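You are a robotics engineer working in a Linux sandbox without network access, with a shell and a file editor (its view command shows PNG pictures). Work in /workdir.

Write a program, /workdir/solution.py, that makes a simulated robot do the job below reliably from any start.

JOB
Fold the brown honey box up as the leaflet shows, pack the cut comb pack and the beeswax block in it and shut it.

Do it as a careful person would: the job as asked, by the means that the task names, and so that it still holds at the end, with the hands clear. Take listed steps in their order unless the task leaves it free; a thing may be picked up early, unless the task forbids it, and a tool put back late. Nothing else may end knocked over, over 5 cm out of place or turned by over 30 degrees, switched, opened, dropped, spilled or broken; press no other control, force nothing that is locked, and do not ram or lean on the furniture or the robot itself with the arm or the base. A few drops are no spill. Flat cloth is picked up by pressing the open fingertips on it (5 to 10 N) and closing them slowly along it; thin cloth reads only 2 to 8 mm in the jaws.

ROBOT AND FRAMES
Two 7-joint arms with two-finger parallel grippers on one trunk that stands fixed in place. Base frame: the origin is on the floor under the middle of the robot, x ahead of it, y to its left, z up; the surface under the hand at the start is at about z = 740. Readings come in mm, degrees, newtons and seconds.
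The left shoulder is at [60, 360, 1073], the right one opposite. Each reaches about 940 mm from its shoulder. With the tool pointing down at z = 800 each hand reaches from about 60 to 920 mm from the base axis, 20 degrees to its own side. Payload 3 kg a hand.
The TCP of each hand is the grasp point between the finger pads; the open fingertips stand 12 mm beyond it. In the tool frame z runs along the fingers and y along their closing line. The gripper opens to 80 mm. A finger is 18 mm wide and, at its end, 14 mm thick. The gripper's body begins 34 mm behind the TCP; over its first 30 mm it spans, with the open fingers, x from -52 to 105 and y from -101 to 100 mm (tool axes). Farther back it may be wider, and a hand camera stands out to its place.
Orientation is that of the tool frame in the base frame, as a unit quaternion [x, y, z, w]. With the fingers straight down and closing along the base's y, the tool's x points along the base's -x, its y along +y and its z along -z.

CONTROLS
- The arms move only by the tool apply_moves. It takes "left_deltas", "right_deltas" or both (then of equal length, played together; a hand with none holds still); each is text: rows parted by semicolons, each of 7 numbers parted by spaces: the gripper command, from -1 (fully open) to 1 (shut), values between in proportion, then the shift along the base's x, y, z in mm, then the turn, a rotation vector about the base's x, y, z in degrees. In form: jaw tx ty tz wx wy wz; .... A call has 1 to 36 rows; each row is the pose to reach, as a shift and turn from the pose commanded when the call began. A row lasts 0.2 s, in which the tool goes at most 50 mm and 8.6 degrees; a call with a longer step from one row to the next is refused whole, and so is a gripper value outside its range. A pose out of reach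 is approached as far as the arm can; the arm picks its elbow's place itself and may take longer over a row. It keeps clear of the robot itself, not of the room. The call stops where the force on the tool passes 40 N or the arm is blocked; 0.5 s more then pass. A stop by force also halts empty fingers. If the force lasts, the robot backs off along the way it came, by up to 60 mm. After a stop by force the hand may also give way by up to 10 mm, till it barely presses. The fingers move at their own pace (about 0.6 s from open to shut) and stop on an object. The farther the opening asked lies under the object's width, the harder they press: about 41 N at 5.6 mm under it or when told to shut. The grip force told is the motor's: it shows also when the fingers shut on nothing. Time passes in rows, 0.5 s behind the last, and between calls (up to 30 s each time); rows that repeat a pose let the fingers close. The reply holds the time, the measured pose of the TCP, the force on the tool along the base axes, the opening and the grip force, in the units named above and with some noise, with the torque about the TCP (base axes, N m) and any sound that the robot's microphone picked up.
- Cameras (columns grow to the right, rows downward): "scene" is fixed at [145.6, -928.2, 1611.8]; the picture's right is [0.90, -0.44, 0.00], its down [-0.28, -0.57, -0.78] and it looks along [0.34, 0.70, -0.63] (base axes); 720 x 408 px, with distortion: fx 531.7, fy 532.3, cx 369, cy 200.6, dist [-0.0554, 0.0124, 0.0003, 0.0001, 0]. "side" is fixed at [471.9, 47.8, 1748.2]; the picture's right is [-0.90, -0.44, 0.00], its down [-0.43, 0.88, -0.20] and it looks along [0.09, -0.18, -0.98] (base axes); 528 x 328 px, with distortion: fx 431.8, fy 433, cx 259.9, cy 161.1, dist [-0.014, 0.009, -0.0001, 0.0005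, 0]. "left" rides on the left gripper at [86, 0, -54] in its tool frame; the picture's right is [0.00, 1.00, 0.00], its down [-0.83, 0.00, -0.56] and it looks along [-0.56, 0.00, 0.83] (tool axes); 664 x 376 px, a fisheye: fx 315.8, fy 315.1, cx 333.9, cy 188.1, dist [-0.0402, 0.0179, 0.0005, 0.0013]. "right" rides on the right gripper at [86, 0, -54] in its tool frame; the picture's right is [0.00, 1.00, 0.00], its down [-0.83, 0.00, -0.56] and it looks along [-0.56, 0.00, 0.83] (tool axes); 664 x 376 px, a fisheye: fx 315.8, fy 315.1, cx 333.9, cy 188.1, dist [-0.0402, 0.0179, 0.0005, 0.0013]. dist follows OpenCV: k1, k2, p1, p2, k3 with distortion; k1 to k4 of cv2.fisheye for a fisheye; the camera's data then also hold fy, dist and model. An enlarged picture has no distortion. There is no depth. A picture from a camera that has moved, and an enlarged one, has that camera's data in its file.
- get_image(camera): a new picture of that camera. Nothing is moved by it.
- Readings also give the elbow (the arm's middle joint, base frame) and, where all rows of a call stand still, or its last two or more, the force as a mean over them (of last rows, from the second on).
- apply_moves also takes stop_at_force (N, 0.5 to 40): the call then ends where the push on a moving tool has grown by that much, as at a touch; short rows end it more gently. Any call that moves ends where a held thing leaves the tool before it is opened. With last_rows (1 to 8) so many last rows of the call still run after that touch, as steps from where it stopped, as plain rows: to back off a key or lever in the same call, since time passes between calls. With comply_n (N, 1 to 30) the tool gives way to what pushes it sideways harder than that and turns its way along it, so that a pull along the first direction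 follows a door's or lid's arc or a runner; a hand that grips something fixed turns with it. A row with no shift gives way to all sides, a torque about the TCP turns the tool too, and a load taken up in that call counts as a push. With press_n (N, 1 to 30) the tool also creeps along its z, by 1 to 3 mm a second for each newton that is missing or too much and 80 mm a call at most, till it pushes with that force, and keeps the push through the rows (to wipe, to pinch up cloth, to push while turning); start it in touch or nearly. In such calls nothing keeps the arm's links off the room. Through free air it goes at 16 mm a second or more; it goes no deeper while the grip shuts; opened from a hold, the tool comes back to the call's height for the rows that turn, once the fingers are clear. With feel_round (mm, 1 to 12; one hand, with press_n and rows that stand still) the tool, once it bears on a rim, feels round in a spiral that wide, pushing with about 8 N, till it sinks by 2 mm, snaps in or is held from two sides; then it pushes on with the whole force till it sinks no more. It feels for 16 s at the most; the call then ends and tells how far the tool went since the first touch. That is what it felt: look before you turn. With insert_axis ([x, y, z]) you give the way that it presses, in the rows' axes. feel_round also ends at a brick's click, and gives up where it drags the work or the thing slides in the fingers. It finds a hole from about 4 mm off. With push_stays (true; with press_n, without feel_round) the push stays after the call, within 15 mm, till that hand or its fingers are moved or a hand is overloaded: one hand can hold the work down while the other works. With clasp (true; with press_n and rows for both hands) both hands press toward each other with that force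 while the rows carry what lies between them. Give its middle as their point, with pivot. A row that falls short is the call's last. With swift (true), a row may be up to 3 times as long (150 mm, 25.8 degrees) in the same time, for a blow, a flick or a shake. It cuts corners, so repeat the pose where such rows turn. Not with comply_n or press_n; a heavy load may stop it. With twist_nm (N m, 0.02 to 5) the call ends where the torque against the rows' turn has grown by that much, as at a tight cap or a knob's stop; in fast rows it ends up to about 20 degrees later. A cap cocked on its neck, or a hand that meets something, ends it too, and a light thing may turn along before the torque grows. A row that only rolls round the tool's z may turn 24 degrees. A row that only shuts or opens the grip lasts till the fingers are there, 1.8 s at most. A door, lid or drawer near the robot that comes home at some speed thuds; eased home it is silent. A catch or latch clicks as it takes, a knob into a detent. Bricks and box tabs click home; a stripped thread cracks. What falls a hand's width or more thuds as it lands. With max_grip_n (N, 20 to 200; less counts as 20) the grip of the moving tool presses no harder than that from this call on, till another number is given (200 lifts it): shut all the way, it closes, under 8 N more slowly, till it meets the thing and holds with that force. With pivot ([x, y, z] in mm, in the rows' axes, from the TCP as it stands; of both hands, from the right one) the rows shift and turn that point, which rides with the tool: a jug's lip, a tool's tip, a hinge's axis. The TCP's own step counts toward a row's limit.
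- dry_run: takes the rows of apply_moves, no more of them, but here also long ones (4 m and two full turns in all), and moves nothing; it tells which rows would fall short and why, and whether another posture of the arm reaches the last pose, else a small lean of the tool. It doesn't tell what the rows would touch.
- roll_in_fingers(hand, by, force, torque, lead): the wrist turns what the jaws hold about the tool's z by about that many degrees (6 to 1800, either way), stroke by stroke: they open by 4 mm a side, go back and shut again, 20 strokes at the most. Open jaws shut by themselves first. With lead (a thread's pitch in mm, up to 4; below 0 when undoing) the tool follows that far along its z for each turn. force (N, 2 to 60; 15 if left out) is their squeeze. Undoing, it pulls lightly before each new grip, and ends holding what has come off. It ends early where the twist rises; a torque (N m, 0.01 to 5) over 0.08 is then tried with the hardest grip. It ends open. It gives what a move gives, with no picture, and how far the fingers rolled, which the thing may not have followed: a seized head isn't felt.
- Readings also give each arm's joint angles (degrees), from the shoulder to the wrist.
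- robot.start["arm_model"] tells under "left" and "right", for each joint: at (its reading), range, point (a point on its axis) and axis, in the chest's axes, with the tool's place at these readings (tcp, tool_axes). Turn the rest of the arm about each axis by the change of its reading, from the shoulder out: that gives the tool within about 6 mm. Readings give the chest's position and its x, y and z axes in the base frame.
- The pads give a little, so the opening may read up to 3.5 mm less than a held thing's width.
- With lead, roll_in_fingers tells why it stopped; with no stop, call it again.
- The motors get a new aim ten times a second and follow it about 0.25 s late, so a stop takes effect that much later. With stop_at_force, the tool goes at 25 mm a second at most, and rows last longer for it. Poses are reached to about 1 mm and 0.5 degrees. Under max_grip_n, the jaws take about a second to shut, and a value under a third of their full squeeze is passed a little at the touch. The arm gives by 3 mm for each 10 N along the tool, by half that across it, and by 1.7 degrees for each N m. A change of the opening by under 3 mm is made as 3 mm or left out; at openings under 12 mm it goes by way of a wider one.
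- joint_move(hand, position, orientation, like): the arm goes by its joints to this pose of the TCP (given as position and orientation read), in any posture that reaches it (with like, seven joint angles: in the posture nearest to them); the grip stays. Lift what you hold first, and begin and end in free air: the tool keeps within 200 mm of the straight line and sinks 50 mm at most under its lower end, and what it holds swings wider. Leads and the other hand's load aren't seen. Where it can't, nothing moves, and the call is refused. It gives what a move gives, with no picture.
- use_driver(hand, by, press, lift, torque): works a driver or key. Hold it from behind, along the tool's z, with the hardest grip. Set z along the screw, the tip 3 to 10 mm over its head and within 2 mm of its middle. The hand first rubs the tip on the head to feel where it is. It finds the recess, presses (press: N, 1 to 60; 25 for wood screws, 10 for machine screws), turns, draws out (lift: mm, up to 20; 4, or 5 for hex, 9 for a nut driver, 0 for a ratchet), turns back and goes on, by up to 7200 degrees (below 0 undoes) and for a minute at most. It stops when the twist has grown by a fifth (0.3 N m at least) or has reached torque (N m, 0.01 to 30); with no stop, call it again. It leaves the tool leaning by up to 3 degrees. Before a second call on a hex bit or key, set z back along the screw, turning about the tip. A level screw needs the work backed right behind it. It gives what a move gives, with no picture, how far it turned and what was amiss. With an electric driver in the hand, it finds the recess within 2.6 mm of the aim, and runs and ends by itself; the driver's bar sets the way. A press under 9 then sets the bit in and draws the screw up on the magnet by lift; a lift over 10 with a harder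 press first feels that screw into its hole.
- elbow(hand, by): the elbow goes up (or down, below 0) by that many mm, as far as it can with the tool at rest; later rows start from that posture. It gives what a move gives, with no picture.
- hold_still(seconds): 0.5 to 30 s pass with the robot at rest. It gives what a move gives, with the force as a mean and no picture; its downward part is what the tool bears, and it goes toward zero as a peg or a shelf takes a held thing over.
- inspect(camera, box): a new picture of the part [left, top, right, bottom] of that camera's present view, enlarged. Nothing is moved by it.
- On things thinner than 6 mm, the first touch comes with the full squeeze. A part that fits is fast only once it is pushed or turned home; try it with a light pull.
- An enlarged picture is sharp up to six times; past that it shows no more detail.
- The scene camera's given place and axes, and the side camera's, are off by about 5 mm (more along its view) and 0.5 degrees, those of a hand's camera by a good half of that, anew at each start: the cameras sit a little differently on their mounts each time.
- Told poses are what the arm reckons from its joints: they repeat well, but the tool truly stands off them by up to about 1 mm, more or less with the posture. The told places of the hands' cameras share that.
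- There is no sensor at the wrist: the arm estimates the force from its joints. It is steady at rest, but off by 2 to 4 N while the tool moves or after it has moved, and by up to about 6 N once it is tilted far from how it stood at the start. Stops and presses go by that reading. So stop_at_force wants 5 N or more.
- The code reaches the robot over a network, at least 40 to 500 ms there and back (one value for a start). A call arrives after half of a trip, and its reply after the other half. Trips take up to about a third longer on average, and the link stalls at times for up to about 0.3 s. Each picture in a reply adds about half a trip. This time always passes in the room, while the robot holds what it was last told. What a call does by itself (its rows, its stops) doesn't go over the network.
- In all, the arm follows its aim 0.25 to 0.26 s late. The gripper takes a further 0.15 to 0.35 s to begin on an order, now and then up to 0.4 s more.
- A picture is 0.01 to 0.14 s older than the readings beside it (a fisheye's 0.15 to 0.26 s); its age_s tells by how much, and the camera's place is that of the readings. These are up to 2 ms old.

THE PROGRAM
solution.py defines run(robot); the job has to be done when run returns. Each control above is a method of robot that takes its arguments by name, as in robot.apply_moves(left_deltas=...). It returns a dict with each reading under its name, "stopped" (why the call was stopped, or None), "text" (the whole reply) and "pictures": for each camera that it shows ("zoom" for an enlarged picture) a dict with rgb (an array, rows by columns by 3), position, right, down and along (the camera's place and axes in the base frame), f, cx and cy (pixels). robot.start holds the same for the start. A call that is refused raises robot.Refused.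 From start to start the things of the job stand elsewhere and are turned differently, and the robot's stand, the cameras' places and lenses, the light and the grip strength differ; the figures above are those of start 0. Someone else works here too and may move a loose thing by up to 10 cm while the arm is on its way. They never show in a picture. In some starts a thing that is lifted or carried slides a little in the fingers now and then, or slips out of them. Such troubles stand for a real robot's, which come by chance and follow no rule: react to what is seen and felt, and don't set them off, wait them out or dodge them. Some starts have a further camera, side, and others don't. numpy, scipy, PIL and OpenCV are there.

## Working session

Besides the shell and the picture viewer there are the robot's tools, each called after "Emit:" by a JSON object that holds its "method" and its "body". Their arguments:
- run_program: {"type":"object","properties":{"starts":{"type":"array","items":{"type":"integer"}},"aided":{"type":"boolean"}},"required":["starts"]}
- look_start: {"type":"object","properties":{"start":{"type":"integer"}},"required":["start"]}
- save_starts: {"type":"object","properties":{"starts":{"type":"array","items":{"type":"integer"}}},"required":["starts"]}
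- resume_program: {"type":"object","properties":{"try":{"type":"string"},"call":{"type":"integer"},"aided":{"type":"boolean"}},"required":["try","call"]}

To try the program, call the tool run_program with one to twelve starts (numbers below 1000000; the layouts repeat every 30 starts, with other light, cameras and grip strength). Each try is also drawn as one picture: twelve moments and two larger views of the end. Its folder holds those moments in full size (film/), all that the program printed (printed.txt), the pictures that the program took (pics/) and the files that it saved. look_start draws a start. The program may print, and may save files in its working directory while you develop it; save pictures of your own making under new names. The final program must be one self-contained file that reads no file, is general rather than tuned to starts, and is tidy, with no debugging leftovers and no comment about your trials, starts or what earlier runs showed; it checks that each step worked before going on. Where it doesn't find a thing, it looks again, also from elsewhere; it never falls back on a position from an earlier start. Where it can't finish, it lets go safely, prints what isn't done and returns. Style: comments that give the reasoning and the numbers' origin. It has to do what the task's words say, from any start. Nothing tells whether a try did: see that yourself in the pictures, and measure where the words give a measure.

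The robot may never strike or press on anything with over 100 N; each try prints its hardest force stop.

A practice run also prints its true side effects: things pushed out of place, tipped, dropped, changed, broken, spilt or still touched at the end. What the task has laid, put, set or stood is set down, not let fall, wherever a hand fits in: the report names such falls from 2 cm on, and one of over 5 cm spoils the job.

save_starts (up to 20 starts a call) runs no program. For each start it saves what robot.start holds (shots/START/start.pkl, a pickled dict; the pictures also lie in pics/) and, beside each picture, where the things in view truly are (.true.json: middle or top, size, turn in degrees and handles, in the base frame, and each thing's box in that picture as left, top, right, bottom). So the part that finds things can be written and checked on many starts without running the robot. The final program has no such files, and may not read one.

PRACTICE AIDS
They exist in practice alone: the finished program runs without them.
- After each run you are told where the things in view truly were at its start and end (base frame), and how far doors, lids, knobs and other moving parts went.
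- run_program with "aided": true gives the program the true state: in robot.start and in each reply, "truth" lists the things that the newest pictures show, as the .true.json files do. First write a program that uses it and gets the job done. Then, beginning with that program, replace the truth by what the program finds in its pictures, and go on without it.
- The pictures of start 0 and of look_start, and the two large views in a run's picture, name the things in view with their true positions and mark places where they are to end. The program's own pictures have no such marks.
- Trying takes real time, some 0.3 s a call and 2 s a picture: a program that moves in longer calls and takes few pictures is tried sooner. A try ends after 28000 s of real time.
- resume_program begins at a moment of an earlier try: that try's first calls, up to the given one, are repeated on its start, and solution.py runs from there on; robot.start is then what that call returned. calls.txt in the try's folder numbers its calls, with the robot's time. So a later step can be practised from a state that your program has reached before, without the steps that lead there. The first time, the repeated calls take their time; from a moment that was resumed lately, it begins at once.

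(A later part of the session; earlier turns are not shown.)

```bash
cd /workdir && ls && wc -l src/*.py
```

```text
__pycache__
dev
exp
lib.py
mk
mk.sh
mkd
pics
runs
shots
solution.py
src
src_048
src_053
src_057
src_061
src_065
src_068
st1.py
st2.py
st3.py
start0
tools
view
  187 src/a_core.py
  294 src/b_vision.py
  274 src/c_job.py
  435 src/d_fold.py
  291 src/e_shut.py
 1481 total
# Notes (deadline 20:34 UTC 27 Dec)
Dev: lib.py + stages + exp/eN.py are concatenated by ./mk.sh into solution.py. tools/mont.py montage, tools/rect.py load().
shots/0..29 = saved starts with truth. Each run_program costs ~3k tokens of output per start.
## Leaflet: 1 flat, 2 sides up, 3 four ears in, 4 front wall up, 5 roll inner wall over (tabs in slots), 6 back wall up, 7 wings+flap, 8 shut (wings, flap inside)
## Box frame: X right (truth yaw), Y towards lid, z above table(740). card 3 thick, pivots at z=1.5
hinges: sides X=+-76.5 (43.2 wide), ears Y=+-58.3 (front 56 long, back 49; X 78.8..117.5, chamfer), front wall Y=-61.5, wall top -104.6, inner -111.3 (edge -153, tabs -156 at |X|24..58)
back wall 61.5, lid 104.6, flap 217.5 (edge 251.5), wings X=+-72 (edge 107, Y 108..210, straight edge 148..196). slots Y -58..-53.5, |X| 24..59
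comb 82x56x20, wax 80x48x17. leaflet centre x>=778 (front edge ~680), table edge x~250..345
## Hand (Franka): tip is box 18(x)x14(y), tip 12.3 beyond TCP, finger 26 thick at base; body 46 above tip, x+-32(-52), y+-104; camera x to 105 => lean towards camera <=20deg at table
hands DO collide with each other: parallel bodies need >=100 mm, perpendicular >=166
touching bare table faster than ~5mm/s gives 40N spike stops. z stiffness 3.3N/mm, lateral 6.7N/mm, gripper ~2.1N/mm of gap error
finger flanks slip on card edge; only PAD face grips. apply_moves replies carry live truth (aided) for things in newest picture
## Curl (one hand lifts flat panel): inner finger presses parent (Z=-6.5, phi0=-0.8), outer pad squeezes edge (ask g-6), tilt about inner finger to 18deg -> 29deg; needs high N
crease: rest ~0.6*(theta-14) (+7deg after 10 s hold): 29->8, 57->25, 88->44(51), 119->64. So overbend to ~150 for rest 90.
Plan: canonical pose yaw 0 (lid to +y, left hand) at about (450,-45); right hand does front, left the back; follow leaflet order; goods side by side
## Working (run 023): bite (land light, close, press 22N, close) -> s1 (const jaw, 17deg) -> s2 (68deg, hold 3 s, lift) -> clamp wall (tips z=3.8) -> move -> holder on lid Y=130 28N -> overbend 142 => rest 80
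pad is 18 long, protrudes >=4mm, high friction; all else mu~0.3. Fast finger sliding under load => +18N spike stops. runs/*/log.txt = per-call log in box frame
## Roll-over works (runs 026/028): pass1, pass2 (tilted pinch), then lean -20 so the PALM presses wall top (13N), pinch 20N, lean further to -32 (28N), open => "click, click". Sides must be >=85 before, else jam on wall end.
resume 028_start5 call 162 = tray locked
```

```bash
cd /workdir && cat src/e_shut.py
```

```text
# ---------------------------------------------------------------------------------------------- lid and packing

class Packer(Folder):
    """Raises the lid, packs the goods and shuts the box."""

    def front_hold(self, z, tipped=0):
        """The right fingertips over the front wall, the hand leaning well away from the lid's path.
        The box may be tipped forward about its front edge."""
        y, z = [-HALF_Y - CARD / 2, 0] + 3.5 * cs(tipped) + z * cs(90 + tipped)
        return self.box.tip(0, y, z, -90, 44, 40, corner=1)

    def hold_front(self):
        """Pins the box with about 12 N on the front wall, whose top is 46 mm high."""
        self.holder = "right"
        self.move("right", self.front_hold(100), self.front_hold(51))
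        self.move("right", self.front_hold(41), mm=1.3)
        self.wait(1.5)
        if self.arms.pose("right")[0][2] - self.arms.aim["right"][0][2] < 8 * GIVE:
            raise Trouble("the fingers have slipped off the front wall")

    def release_front(self):
        """Lets go of the box and measures it."""
        self.move("right", self.front_hold(100), mm=15)
        self.look_at_lid()

    def look_at_lid(self):
        self.look_over("right", 80, "back wall", "lid")

    def lid_angle(self):
        """The angle between the lid and the table behind the box."""
        return self.state["back wall"] + self.state["lid"]

    def behind_lid(self, y, z, lean):
        return self.box.tip(0, y, z, 90, lean, 0, corner=-1)

    def pushing_lid(self, wall, lid):
        """The shut left fingers on the lid's outside, with the back wall and the lid creased by these angles.

        The wrist leans back as far as its camera clears the table, and the fingertips keep near enough to the
        lid's far edge for the palm, 46 mm behind them, not to catch the flap."""
        angle = wall + lid
        hinge, along, outside = [HALF_Y, CARD / 2] + WALL * cs(wall), cs(angle), cs(angle - 90)
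        height = (hinge + 80 * along)[1]
        lean = min(np.interp(angle, [110, 145], [50, 40]), 22 + np.degrees(np.arcsin(min(height - 6, 123) / 123)))
        skew = angle + lean - 90        # between the fingers and the lid
        if self.state["flap"] < 45:     # a flat flap lengthens the lid; the fingertips stay on it, as they catch in its crease
            tip = hinge + (LID + FLAP) * along - 22 * cs(max(angle, 90 - lean))
        elif skew < 0:  # the lid's far edge rides on the fingers' back; the flap rests at 73 degrees
            tip = hinge + LID * along - min(22, 41 - FLAP * cs(skew + 73)[0]) * cs(90 - lean)
        else:           # the nearer the hinge they push, the more it is the back wall that gives
            back = min(np.interp(skew, [0, 17, 46, 60], [22, 32, 48, 70]), np.interp(angle, [110, 135], [70, 43]))
            tip = hinge + (LID - back) * along
            if skew > 90:       # past square, their other edge is the one that touches
                tip += 2 * CORNER * cs(skew - 90)[1] * outside
        return self.behind_lid(*(tip + CARD / 2 * outside), lean)

    def push_lid(self, last):
        """Pins the box and pushes the lid up from behind until it stands at last degrees to the table.

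        The back wall takes most of the turn until it meets the ears. Returns the way the hand went."""
        first, lid = max(self.lid_angle(), 22), self.state["lid"]
        wall = first - lid
        path = [self.pushing_lid(wall - 8, lid)]
        for angle in steps(first - 1, last, 5):
            raised = min(90, wall + 0.85 * (angle - first))
            path.append(self.pushing_lid(raised, angle - raised))
        behind = shifted(path[0], self.box.vector(0, 55))
        # The fingers get under a lid that stands at 22 degrees. One that lies lower is lifted by tipping the box.
        tipping = [self.front_hold(41, angle) for angle in np.linspace(0, 0.75 * (first - self.lid_angle()), 6)]
        self.move("left", self.behind_lid(290, 160, 25))
        if first < 135:     # beyond that the flap hangs over the front wall, and the push is a downward one
            self.hold_front()
        if self.lid_angle() < 22:
            self.move("right", *tipping, mm=1)
        self.move("left", behind, mm=25)
        self.move("left", path[0], mm=10)
        if self.lid_angle() < 22:
            self.move("right", *tipping[::-1], mm=1)
        if self.holder:     # about 23 N, as the crease's moment would tip the box out from under a light hold
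            self.move("right", self.front_hold(36.5), mm=1.3)
        self.move("left", *path[1:], mm=5)
        return [behind] + path

    # Step 6: the back wall.

    def square_back_ears(self):
        """An ear that rests at under 80 degrees sticks out over the back wall, which then jams under its edge.
        Now that the front wall holds the sides up, the ears can be bent far enough to rest square."""
        waiting = list(SIDE_NAMES)

        def act():
            self.move("left", self.box.tip(0, 100, 120, 90, gap=44))
            self.hold_front()
            while waiting:
                self.sweep_ear(1, waiting[0], 45, 148)
                self.state[SIDE_NAMES[waiting.pop(0)] + " back ear"] = spring_back(152)
            self.move("left", self.box.tip(0, 160, 140, 90))
            self.release_front()

        self.fold("squaring the back ears", lambda: not waiting, act, self.look_at_lid, tries=4)

    def fold_back_wall(self):
        """Stands the back wall against the ears; it springs back to half way."""
        def act():
            path = self.push_lid(min(108 + self.state["lid"], 130))
            self.wait(2)
            self.move("left", *path[::-1], mm=12)
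            self.move("left", self.behind_lid(290, 160, 20))
            self.state["back wall"] = spring_back(80)
            self.release_front()

        self.fold("raising the back wall", lambda: self.state["back wall"] > 35, act, self.look_at_lid, tries=5)

    # Step 7: the lid's wings and flap.

    def lay_lid_back(self):
        """Swings the lid back onto the table, which then backs it while its wings and flap are creased."""
        def laying(angle):      # leaning forward at first keeps the hand's camera clear of the lid's far end
            y, z = [HALF_Y, CARD / 2] + 88 * cs(angle) + CARD / 2 * cs(angle + 90)
            return self.box.tip(0, y, z, 90, -max(angle - 10, 0) / 2, 40, corner=1)

        def act():
            first = self.lid_angle() + 10
            self.move("left", shifted(laying(first), 140 * UP, 40))
            self.hold_front()
            self.move("left", laying(first), mm=20)
            self.move("left", *map(laying, steps(first, 5, 5)), mm=4)
            self.move("left", laying(-2), mm=1.3)
            self.wait(8)
            self.move("left", *map(laying, steps(-2, 25, 5)), shifted(laying(25), 80 * UP), mm=8)
            self.state.update({"back wall": 7, "lid": 0})
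            self.release_front()

        self.fold("laying the lid back", lambda: self.lid_angle() < 16, act, self.look_at_lid, tries=4)

    def fold_lid(self):
        self.lay_lid_back()
        for name in ("right wing", "left wing", "right wing", "flap"):      # folding one wing may press the other back
            self.fold_lid_part(name)
        self.look_at_lid()
        self.fold_back_wall()

    # Packing, and step 8.

    def look_inside(self):
        """Notes which of the goods lie in the box, and at which X and Y."""
        view = self.view("right", viewpoint(self.box.point(0, 10), self.box.yaw - 90, 260, -20))
        self.match([view], [])
        found = {name: find_block(name, [view], CARD) for name in GOODS}
        spots = {name: self.box.local(place.origin)[:2] for name, place in found.items() if place}
        self.packed = {name: spot for name, spot in spots.items() if np.all(np.abs(spot) < [HALF_X, HALF_Y])}

    def put_in(self, name, place, x, z):
        """Takes one of the goods over the front wall and lets go at X = x with the fingertips at height z."""
        place = self.grasp("right", name, place)
        box = self.box
        low, high = GRIP_Z + 12, GRIP_Z + 52
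        self.carry("right", name, place.tip(0, 0, low, 0), place.tip(-110, 0, low, 0), box.tip(x, -150, low, -90))
        self.carry("right", name, box.tip(x, -125, high, -90), box.tip(x, 4, high, -90), mm=25)
        self.carry("right", name, box.tip(x, 4, z + 5, -90), mm=6)
        self.move("right", box.tip(x, 4, z, -90), mm=1.5)
        self.move("right", box.tip(x, 4, z, -90, gap=self.arms.gap("right") + 4), max_grip_n=200)
        self.move("right", box.tip(x, 4, 60, -90), mm=6)

    def pack(self, name, place, x, z):
        def recheck():
            nonlocal place
            self.look_inside()
            if name not in self.packed:
                place = self.locate(name)
                self.rest(*HANDS)

        def act():
            self.put_in(name, place, x, z)
            recheck()

        self.repeat(f"packing the {name}", lambda: name in self.packed, act, recheck, tries=4)

    def push_comb(self):
        """The shut fingers slide the comb pack to X = -38, which leaves a gap at the side for the lid's wing."""
        y = self.packed.get("comb pack", (0, 4))[1]

        def pushing(x, z):
            return self.box.tip(x, y, z, -90, gap=0)

        self.move("right", pushing(38, 90), pushing(38, 60))
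        self.move("right", pushing(38, 12), mm=8)
        self.move("right", pushing(4, 12), mm=3)
        self.move("right", pushing(12, 14), pushing(12, 100), mm=15)
        self.look_inside()

    def pack_goods(self, places):
        """Both lie lengthwise along Y. The walls leave the fingers no room to set the comb down far to the side,
        so it is pushed there; the wax is let go with the fingertips just over the comb, 12 mm above the bottom."""
        self.keep_in_place()
        self.pack("comb pack", places["comb pack"], -15, GRIP_Z + CARD + 0.5)
        self.repeat("pushing the comb pack aside", lambda: "comb pack" in self.packed and self.packed["comb pack"][0] < -32,
                    self.push_comb, self.look_inside)
        self.pack("wax block", places["wax block"], 21, CARD + GOODS["comb pack"][2] + 1)

    def tuck_flap(self):
        """Step 8. The left hand swings the lid over while the right one bends the flap in behind the front wall."""
        def guiding(y, z, lean=30):
            return self.box.tip(0, y, z, -90, lean, 40, corner=-1)

        def tucking(lid, flap, radius=25):
            # The fingertips' edge on the flap's outside, never so low that the fingers meet the front wall.
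            y, z = ([HALF_Y, CARD / 2 + WALL] + LID * cs(90 + lid)
                    + radius * cs(90 + lid + flap) + CARD / 2 * cs(lid + flap))
            return guiding(y, max(z, 54.5))

        self.push_lid(145)
        if self.holder:
            self.move("right", self.front_hold(50), guiding(-85, 64, 44), mm=4)
        self.move("right", guiding(-88, 92), mm=4 if self.holder else 20)
        self.holder = None
        self.move("left", self.pushing_lid(90, 63), mm=2)
        self.state.update({"back wall": 88, "lid": 65})
        self.move("right", *(tucking(63, flap) for flap in (42, 60, 75, 90, 106)), mm=2)
        down = ((67, 25), (71, 25), (74, 21), (77, 16))
        self.move_both({"left": [self.pushing_lid(90, lid) for lid, _ in down],
                        "right": [tucking(lid, 104, radius) for lid, radius in down]}, mm=1.5)
        self.move("right", guiding(-80, 58), mm=3)
        self.move("right", guiding(-110, 110), mm=15)

    def press_lid(self):
        """Presses the lid home and gives its creases time to set."""
        for lid in (82, 86, 89, 92, 95):
            self.move("left", self.pushing_lid(90, lid), mm=2)
            if self.arms.push("left") > 18:
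                break
        self.wait(10)
        self.move("left", shifted(self.arms.aim["left"], 10 * UP), mm=2)
        self.move("left", shifted(self.arms.aim["left"], self.box.vector(0, 40, 60)), mm=15)
        self.state.update({"back wall": 88, "lid": 92, "flap": 87})

    def shut(self):
        """Only the flap's friction behind the front wall keeps the lid down, so a lid that stays down is tucked in."""
        def recheck():
            self.rest(*HANDS)
            self.look("right", [viewpoint(self.box.point(0, 30), self.box.yaw - 90, 300, -12),
                                viewpoint(self.box.point(0, 20, 20), self.box.yaw - 170, 280, 12)], "back wall", "lid")
            self.rest(*HANDS)

        def act():
            if self.lid_angle() < 165:
                self.tuck_flap()
            else:
                self.move("left", *(shifted(self.pushing_lid(90, 72), z * UP, 0) for z in (80, 10)), mm=20)
            self.press_lid()
            recheck()

        self.look_at_lid()
        self.repeat("shutting the lid", lambda: self.lid_angle() > 175, act, recheck, tries=4)


def run(robot):
    job = Packer(robot)
    places = {}

    def set_up():
        job.survey()
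        for name, offset in (("wax block", 65), ("comb pack", -65)):
            places[name] = job.park(name, job.work.origin[0] + offset)
        job.bring_blank()

    def fold_ears():
        job.fold_ears(1)
        job.fold_ears(-1)

    def fold_back():
        job.square_back_ears()
        job.fold_back_wall()

    plan = [("clear the work place", set_up), ("fold the sides up", job.fold_sides), ("fold the ears in", fold_ears),
            ("roll and lock the front wall", job.fold_front), ("raise the back wall", fold_back),
            ("fold the wings and the flap", job.fold_lid), ("pack the goods", lambda: job.pack_goods(places)),
            ("shut the lid", job.shut)]
    try:
        while plan:
            plan[0][1]()
            plan.pop(0)
        print("The box is folded, packed and shut.")
    except Trouble as trouble:
        print(f"Stopped: {trouble}. Not done: {', '.join(name for name, _ in plan)}.")
    try:
        job.withdraw()
    except Trouble as trouble:
        print(f"The hands could not be drawn clear: {trouble}.")
```

```bash
cd /workdir && cat src/d_fold.py
```

```text
# ---------------------------------------------------------------------------------------------- folding

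def spring_back(angle):
    """Where a crease comes to rest after it was held at an angle for some seconds (measured on this card)."""
    return 0.6 * (angle - 14) + 5


class Crease:
    """A crease lying on the table, and the hand poses that curl the panel beyond it up.

    No finger gets under flat card. So the inner finger pins the card some way back from the crease, the outer
    pad grips the panel's cut edge by friction, and the hand rolls about the inner finger while it closes."""

    def __init__(self, box, x, y, outward, azimuth, width):
        self.hinge, self.outward, self.width = box.point(x, y), box.vector(*outward), width
        self.upright = box.tool(azimuth)
        # Seen from well behind the crease, each degree moves the panel's edge by most of a millimetre.
        self.lookout = viewpoint(self.hinge - 140 * self.outward, box.yaw + azimuth, 260, -5)

    def tips(self, out, z, gap):
        """Upright hand with the outer pad that far out from the crease."""
        return self.hinge + (out - gap / 2) * self.outward + (z + TIP) * UP, self.upright, gap

    def pose(self, roll, gap, back, z, asked=None):
        """Hand rolled about the inner fingertip's outer edge, which stands back from the crease at height z."""
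        rolled = turn(np.cross(self.outward, UP), roll)
        pivot = self.hinge - back * self.outward + z * UP
        return (pivot + rolled @ ((FINGER + gap / 2) * self.outward + TIP * UP), rolled @ self.upright,
                gap if asked is None else asked)

    def gap_at(self, angle, roll, back):
        """The opening at which the outer pad just touches the panel's edge."""
        return np.dot([self.width, CARD / 2], cs(angle - roll)) + back * cs(roll)[0] - FINGER

    def curl(self, first, last, back, most_roll):
        """(angle, roll, gap) along a stroke. The edge keeps its spot on the pad until the roll reaches its limit,
        then slides up it; once the panel has passed the finger's direction, the fingertip pushes on its face."""
        spot = max(self.width * cs(first)[1] - 1, 0)
        for angle in steps(first, last, 3):
            if angle > 90 + most_roll:
                cos, sin = cs(angle)
                radius = back * cs(most_roll)[1]
                x, z = back + radius * cos + CARD / 2 * sin, radius * sin - CARD / 2 * (cos + 1)
                yield angle, np.degrees(np.arctan2(z, x)), np.hypot(x, z) - FINGER
            else:
                roll = most_roll if angle >= 100 else min(most_roll, brentq(
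                    lambda r: self.width * cs(angle - r)[1] - back * cs(r)[1] - spot, -20, 60))
                yield angle, roll, self.gap_at(angle, roll, back)


PIN_Z = -8.0    # aimed height of the pinning finger: 11 mm under the card's top, which gives 20 to 25 N


class Folder(Porter):
    """The folds of the leaflet."""

    def bite(self, hand, crease, angle, back):
        """Pins the card and squeezes the panel's edge with 10 to 20 N. Returns the opening asked and the roll."""
        gap = crease.gap_at(angle, 0, back)
        # The outer tip skims the table, the inner one hovers, and the pad nudges the card into line.
        # Fingers that slide while they press would set off the force stop.
        skim = -np.degrees(6.5 / (gap + 2 * FINGER))
        self.move(hand, crease.tips(45, 110, gap), *(crease.pose(skim, gap, back - 5, z) for z in (50, 12)))
        self.move(hand, crease.pose(skim, gap, back - 5, 5.3), mm=1.2)
        crease.hinge = crease.hinge - 3.5 * crease.outward
        self.move(hand, crease.pose(skim, gap, back, 5.3), mm=1.5)
        roll = -np.degrees(1.45 / gap) if angle < 4 else 0.4       # keeps the pad down past a flat edge
        self.move(hand, crease.pose(roll, gap, back, 0.5), crease.pose(roll, gap, back, PIN_Z + 2), mm=1.5)
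        crease.hinge = crease.hinge + np.clip((self.arms.push(hand) - 18) * GIVE, -2, 3) * UP
        self.move(hand, crease.pose(roll, gap, back, PIN_Z), mm=1.5)
        for asked in gap - 3.1 * np.arange(1, 4):       # the jaws' least step; a longer one tears the pinning finger loose
            self.move(hand, crease.pose(roll, gap, back, PIN_Z, asked), max_grip_n=20)
            if self.arms.grip(hand) > 8:
                break
        return asked, roll

    def stroke(self, hand, crease, angle, last, back, most_roll, hold=3):
        """Curls a panel from its present angle up to last, holds it there and lets it spring back."""
        if angle < 60:
            asked, first_roll = self.bite(hand, crease, angle, back)
        else:   # a standing panel is simply pushed over
            self.move(hand, crease.tips(40, 110, 70), crease.pose(0, 70, back, 70),
                      *(crease.pose(20, 62, back, z) for z in (20, 6)))
            self.move(hand, crease.pose(20, 62, back, -5), mm=1.5)
            asked, first_roll, angle = 62, 0, min(angle, 80)
        path = list(crease.curl(angle, last, back, most_roll))
        forth = []
        for reached, roll, gap in path:
            wanted = gap - np.interp(reached, [40, 90], [5.5, 1.5])     # less squeeze once the edge has to slide
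            z = PIN_Z - np.interp(roll, [0, 6], [0, 1.5]) + np.interp(reached, [30, 60], [0, 2.5])
            forth.append(crease.pose(roll + first_roll * np.clip(1 - roll / 5, 0, 1), gap, back, z,
                                     asked if reached < 25 and gap > path[0][2] - 1.5 else min(asked, wanted)))
        self.move(hand, *forth)
        self.wait(hold)
        if last > 90:   # let go while bent this far, the panel would fling the whole card along
            self.move(hand, *(crease.pose(max(roll, 20), gap, back, -5)
                              for reached, roll, gap in path[::-2] if reached > spring_back(last) - 8))
        end = self.arms.aim[hand]
        self.move(hand, shifted(end, 18 * UP), mm=3, max_grip_n=200)
        self.move(hand, shifted(end, 50 * UP + 12 * crease.outward, 80), crease.tips(45, 110, 80))

    # Step 2: the sides.

    def side_crease(self, sign, azimuth):
        return Crease(self.box, sign * HALF_X, 0, (sign, 0), azimuth, WALL)

    def lift_side(self, sign, azimuth=-90):
        """Curls a side up until its edge stands above the pads, so that the fingers can close on it."""
        name = SIDE_NAMES[sign] + " side"

        def recheck():
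            self.look("right", [self.side_crease(sign, azimuth).lookout], name)

        def act():
            # From flat the pad holds only the edge's lowest millimetres, so a short stroke comes first.
            last, back, hold = (32, 30, 0.5) if self.state[name] < 6 else (75, 44, 3)
            self.stroke("right", self.side_crease(sign, azimuth), self.state[name], last, back, 31, hold)
            self.state[name] = spring_back(last)
            recheck()

        recheck()
        self.fold(f"lifting the {name}", lambda: self.state[name] > 32, act, recheck, tries=9)

    def slide(self, sign, azimuth, places=()):
        """Shuts the fingers on a raised side, which sets it upright, and slides the box by it through some places."""
        name = SIDE_NAMES[sign] + " side"
        crease = self.side_crease(sign, azimuth)
        low = 3.8 if self.state[name] < 70 else 10      # the outer finger has to get under a side that still leans
        self.move("right", crease.tips(42, 100, 80), crease.tips(42, low + 5, 80))
        self.move("right", crease.tips(42, low, 80), mm=1.5)
        self.move("right", *2 * [crease.tips(2, low, 0)], max_grip_n=20)
        if not 1.5 < self.arms.gap("right") < 6:
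            raise Trouble("the side is not between the fingers")
        self.move("right", crease.tips(2, low + 3, 0), mm=1.5)      # so that the inner finger does not drag the card on opening
        if places:
            self.move("right", *(place.tip(sign * (HALF_X + 2), 0, low + 3, azimuth) for place in places), mm=25, laden=True)
            self.state.update(x=places[-1].origin[0], y=places[-1].origin[1], yaw=places[-1].yaw)
        self.move("right", shifted(self.arms.aim["right"], 0, gap=80), max_grip_n=200)
        self.move("right", shifted(self.arms.aim["right"], 90 * UP))
        self.state[name] = max(self.state[name], spring_back(90))
        self.look("right", [self.side_crease(sign, azimuth).lookout], name)

    def in_place(self, distance, angle):
        return np.linalg.norm(self.box.origin - self.work.origin) < distance and abs(wrap(self.box.yaw)) < angle

    def bring_blank(self):
        """Raises one side and slides the blank by it to the work place, lid to the left."""
        sign = min((1, -1), key=lambda s: self.box.point(s * HALF_X, 0) @ [1, 0.3, 0])    # away from the leaflet
        name = SIDE_NAMES[sign] + " side"

        def grip_azimuth():
            # A turn beyond the wrist's range begins with the hand the other way round and takes two grips.
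            return -90 if -125 < wrap(self.box.yaw) < 105 else 90 - 360 * (wrap(self.box.yaw) > 0)

        def act():
            azimuth = grip_azimuth()
            self.lift_side(sign, azimuth)
            yaw, middle = wrap(self.box.yaw), self.box.point(0, MIDDLE)[:2]
            last_yaw = 0 if azimuth == -90 else yaw - 75 * np.sign(yaw)
            end = self.work.point(0, MIDDLE)[:2]
            swing_x = min(end[0], self.far - SWEEP - 25) if abs(yaw) > 10 else end[0]
            stations = [(min(swing_x, middle[0]), middle[1], yaw), (swing_x, end[1], yaw),
                        *((swing_x, end[1], angle) for angle in steps(yaw, last_yaw, 6))]
            if last_yaw == 0:
                stations.append((*end, 0))
            self.slide(sign, azimuth, [Frame(*Frame(*station).point(0, -MIDDLE)[:2], station[2]) for station in stations])

        self.rest(*HANDS)
        self.repeat("bringing the blank to the work place", lambda: self.in_place(20, 6), act,
                    lambda: self.look("right", [self.side_crease(sign, grip_azimuth()).lookout], name), tries=5)

    def keep_in_place(self):
        """Every fold nudges the box. Once it has strayed, it is slid back by a standing side. True if that was done."""
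        standing = [sign for sign, side in SIDE_NAMES.items() if self.state[side + " side"] > 70]
        if not standing or self.in_place(25, 8):
            return False
        self.rest(*HANDS)
        self.slide(standing[0], -90, [self.work])
        self.rest("right")
        return True

    def fold(self, goal, done, act, recheck, tries):
        """Repeats a fold until it is done, each time with the box at the work place."""
        def attempt():
            if self.keep_in_place():
                recheck()
            act()

        self.repeat(goal, done, attempt, recheck, tries)

    def fold_sides(self):
        for sign in sorted(SIDE_NAMES, key=lambda s: -self.state[SIDE_NAMES[s] + " side"]):     # the raised one first
            self.fold_side(sign)

    def fold_side(self, sign):
        """Bends a side far over the bottom, so that it springs back to upright."""
        name = SIDE_NAMES[sign] + " side"
        last = 160

        def act():
            nonlocal last
            if self.state[name] < 45:
                self.lift_side(sign)
                self.slide(sign, -90)
            crease = self.side_crease(sign, -90)

            def pushing(angle):     # the fingertip on the side's outer face, 35 mm from the crease
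                cos, sin = cs(angle)
                return crease.tips(35 * cos + CARD / 2 * sin, 35 * sin + CARD / 2 * (1 - cos), 60)

            self.move("right", crease.tips(42, 100, 60))
            self.hold_down("left", 150)
            self.move("right", crease.tips(42, 12, 60))
            self.move("right", *(crease.tips(out, z, 60) for out, z in ((28, 20), (15, 29), (2, 35))),
                      *map(pushing, steps(90, last, 4)), mm=5)
            self.wait(5)
            self.move("right", *map(pushing, steps(last, 85, 10)), crease.tips(20, 35, 60), crease.tips(20, 70, 60), mm=8)
            self.lift_off("left")
            self.state[name] = 88
            for ear in ("front ear", "back ear"):   # they meet the flat walls and are bent back a little
                self.state[f"{SIDE_NAMES[sign]} {ear}"] = -10
            self.look_over("right", 10, name)
            last = min(172, last + (90 - self.state[name]) / 0.6)

        self.rest(*HANDS)
        self.fold(f"folding the {name}", lambda: self.state[name] > 84, act, lambda: self.look_over("right", 10, name), tries=5)

    # Step 3: the ears.

    def sweep_ear(self, end, sign, first, last):
        """Pushes an ear of one end (-1 front, 1 back) in from the angle first and holds it at last."""
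        hand, length = ("right", 56) if end < 0 else ("left", 49)

        def pushing(angle):
            cos, sin = cs(angle)
            if angle <= 90:
                # With the pad's corner, low down: a push high up would tip the side and wedge the ear on the card.
                radius = length - 20
                x, z, gap = 77 - radius * sin + CARD / 2 * cos - 22, 7, 44
            else:   # with the back of the shut fingers, which are 20 mm thick at the ear's top
                radius = length - np.interp(angle, [91, 120], [28, 16])
                x, z, gap = np.interp(angle, [90, 150], [79, 82]) - radius * sin + CARD / 2 * cos - 20, 16, 0
            y = EAR_Y + radius * cos + CARD / 2 * sin + CORNER + 0.5
            return self.box.tip(sign * x, end * y, z, 90 * OUTWARD[hand], gap=gap)

        self.move(hand, *(shifted(pushing(first), z * UP, 44) for z in (60, 4)), mm=25)
        self.move(hand, *map(pushing, (first, *steps(first, 90, 15), 91, 105, 120, 132, last)), mm=5)
        self.wait(4)
        # Back along the arc: rising with the ear still pressing on them, the fingers would pull the side open.
        clear = shifted(pushing(91), self.box.vector(0, end * 9))
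        self.move(hand, *map(pushing, (132, 120, 105)), clear, shifted(clear, 50 * UP), mm=10)

    def fold_ears(self, end):
        """Sweeps both ears of one end in, while the other hand pins the other end."""
        hand, holder, part = ("right", "left", "front ear") if end < 0 else ("left", "right", "back ear")
        names = {sign: f"{side} {part}" for sign, side in SIDE_NAMES.items()}
        swept = set()

        def folded(name):   # an ear over flat card hardly shows, so the picture alone does not count
            return name in swept and self.state[name] > 65

        def recheck():
            self.look_over(hand, 10 * end, *names.values())

        def act():
            self.move(hand, self.box.tip(0, end * 100, 120, 90 * OUTWARD[hand], gap=44))
            self.hold_down(holder, -end * 130)
            for sign, name in names.items():
                if not folded(name):
                    self.sweep_ear(end, sign, min(self.state[name], -10) - 22, 145)
                    self.state[name] = spring_back(145)
                    swept.add(name)
            self.lift_off(holder)
            recheck()

        recheck()
        self.fold(f"folding the {part}s", lambda: all(map(folded, names.values())), act, recheck, tries=4)

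    # Steps 4 and 5: the double front wall.

    def lift_front_edge(self):
        """Raises the far end of the front wall for a finger to get under. The pinning finger stands between the ears."""
        def crease():
            return Crease(self.box, 0, ROLL_Y, (0, -1), -180, 45)

        def recheck():
            self.look("right", [crease().lookout], "inner wall")

        def act():
            angle = self.state["inner wall"]
            self.stroke("right", crease(), angle if angle > 4 else 0, 60, 38, 31)
            self.state["inner wall"] = spring_back(55)
            recheck()

        recheck()
        self.fold("lifting the front edge", lambda: self.state["inner wall"] > 20, act, recheck, tries=7)

    def raise_front(self):
        """Gets under the front edge with the shut fingers and sweeps the wall up and its end over the ears.

        The fingers go in low, close to the double crease; pushed near its edge, the inner wall would give instead."""
        box = self.box

        def pushing(y, z, lean):
            return box.tip(0, y, z, -90, lean, 0, corner=-1)

        self.move("right", pushing(-170, 90, 10), pushing(-170, 14, 20), mm=25)
        self.holder = "left"
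        self.move("left", *(box.tip(0, 39, z, 90, 18, 50) for z in (80, 13)), mm=25)   # both lean, or the wrists would meet
        self.move("left", box.tip(0, 39, -3, 90, 18), mm=1.3)
        self.move("right", *(pushing(*step) for step in (
            (-155, 11, 22), (-141, 12, 24), (-129, 17, 26), (-119, 26, 30), (-108, 38, 30), (-88, 55, 28), (-62, 64, 25),
            (-42, 63, 26), (-29, 57, 26), (-22, 48, 26))), mm=5)
        self.wait(6)
        self.move("right", pushing(-35, 70, 20), pushing(-80, 90, 20), pushing(-120, 100, 10), mm=8)
        self.lift_off("left", 85)
        self.state.update({"front wall": 60, "wall top": 26, "inner wall": 28})

    def lock_front(self):
        """Rolls the inner wall down between the fingers and presses its tabs into the slots."""
        box = self.box

        def pinch(y, z, tilt, gap, asked=None, lean=0):
            # y and z place the lower edge of the pad inside the box; tilt leans the hand back over the outer one.
            rotation = turn(box.vector(1, 0), tilt) @ box.tool(-180, lean)
            middle = box.point(0, *([y, z] - gap / 2 * cs(tilt)))
            return middle - TIP * rotation[:, 2], rotation, gap if asked is None else asked

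        self.move("right", pinch(-110, 130, 0, 40))
        self.hold_down("left", 160)
        # The outer pad goes low and stands the wall up before the inner one turns the wall's end down over the ears.
        self.move("right", pinch(-105, 64, 40, 40))
        self.move("right", *(pinch(*step) for step in ((-70, 64, 40, 40), (-50, 63, 40, 40), (-35, 61, 40, 40))), mm=4)
        for step in ((-29, 56, 29, 40), (-26, 49, 20, 40), (-25, 42, 17, 40), (-26, 33, 13, 40), (-30, 25, 8, 34),
                     (-36, 19, 5, 28), (-45, 14, 2, 19), (-50, 17, 0, 13)):
            self.move("right", pinch(*step), mm=3)
        self.state.update({"front wall": 90, "wall top": 82, "inner wall": 98})
        # Leaning sideways brings the palm onto the wall's top, while the pads keep the tabs over their slots.
        self.move("right", pinch(-50, 17, 0, 13, lean=-20), deg=4)
        for z in (12, 10, 8, 6):
            self.move("right", pinch(-50, z, 0, 13, lean=-20), mm=1)
            if self.arms.push("right") > 12:
                break
        position, rotation, _ = pinch(-53.3, z, 0, 9.5, lean=-20)
        self.move("right", (position, rotation, 0), max_grip_n=20)
        # The pads' friction would take up a straight push. Rolling about them levers the palm down instead.
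        for roll in range(2, 22, 2):
            position = position + np.clip((self.arms.push("right") - 21) * GIVE, -0.7, 2) * UP
            self.move("right", (position, turn(box.vector(0, 1), roll) @ rotation, 0), deg=1)
            if self.arms.clicks >= 2:   # takes the strain off first, or the box jumps when the pads let go
                self.move("right", (position + 2 * UP, turn(box.vector(0, 1), max(roll - 6, 0)) @ rotation, 0), deg=1)
                break
        self.move("right", shifted(self.arms.aim["right"], 0, gap=20), max_grip_n=200)
        self.move("right", pinch(-43, 27, 0, 30, lean=-30), pinch(-43, 90, 0, 30), mm=10)
        self.lift_off("left")

    def seat_front(self):
        """The tabs click about 1 mm before they are fully down. The fingertips press them home, one over each."""
        def pressing(z):
            return self.box.tip(0, -57, z, -90, gap=68)

        self.move("right", pressing(110), pressing(51))
        for z in (38, 36, 34.5, 33.5):      # arm and card together give 1 mm for every 2.3 N
            self.move("right", pressing(z), mm=1)
            if self.arms.push("right") > 27:
                break
        self.wait(2)
        self.move("right", pressing(52), mm=3)
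        self.lift_off("right")
        self.state.update({"wall top": 87, "inner wall": 92})

    def fold_front(self):
        seated = False

        def locked():   # each of the two tabs clicks as it takes
            return self.arms.clicks >= 2 and self.state["front wall"] > 84

        def recheck():
            self.look_over("right", -20, "front wall")
            if self.state["front wall"] < 80 and self.state["wall top"] > 60:   # the wall has unrolled again
                self.state.update({"wall top": 35, "inner wall": 65})
                recheck()

        def act():
            nonlocal seated
            if locked():
                self.seat_front()
                seated = True
            elif self.state["front wall"] < 40:
                self.raise_front()
            else:
                self.lock_front()
            recheck()

        self.lift_front_edge()
        recheck()
        self.arms.clicks = 0
        self.fold("locking the front wall", lambda: seated and locked(), act, recheck, tries=9)

    # Step 7: the lid's wings and flap.

    def fold_lid_part(self, name):
        """Creases a wing or the flap, with the lid lying on the table.

        A wing must come to rest about square to enter the box. The flap must rest well short of square, at about
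        73 degrees, so that it bears on the front wall and holds the lid down."""
        least, last, most = (57, 124, 124) if name == "flap" else (86, 155, 164)

        def crease():
            if name == "flap":
                return Crease(self.box, 0, FLAP_Y, (0, 1), 180, FLAP)
            sign = 1 if name == "right wing" else -1
            return Crease(self.box, sign * WING_X, 172, (sign, 0), 90, 35)

        def recheck():
            self.look("left", [crease().lookout], name)

        def act():
            nonlocal last
            angle = self.state[name]
            if angle < 12:
                self.stroke("left", crease(), angle if angle > 5 else 0, 42, 34, 30, 0.5)
                self.state[name] = spring_back(42)
                recheck()
                return
            # On the wings the hand stays close and flat, or its body would push the other wing down.
            self.stroke("left", crease(), angle, last, *((52, 30) if name == "flap" else (46, 26)), hold=4)
            self.state[name] = spring_back(last + 4)
            last = most
            recheck()

        recheck()
        self.fold(f"folding the {name}", lambda: self.state[name] > least, act, recheck, tries=9)
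```

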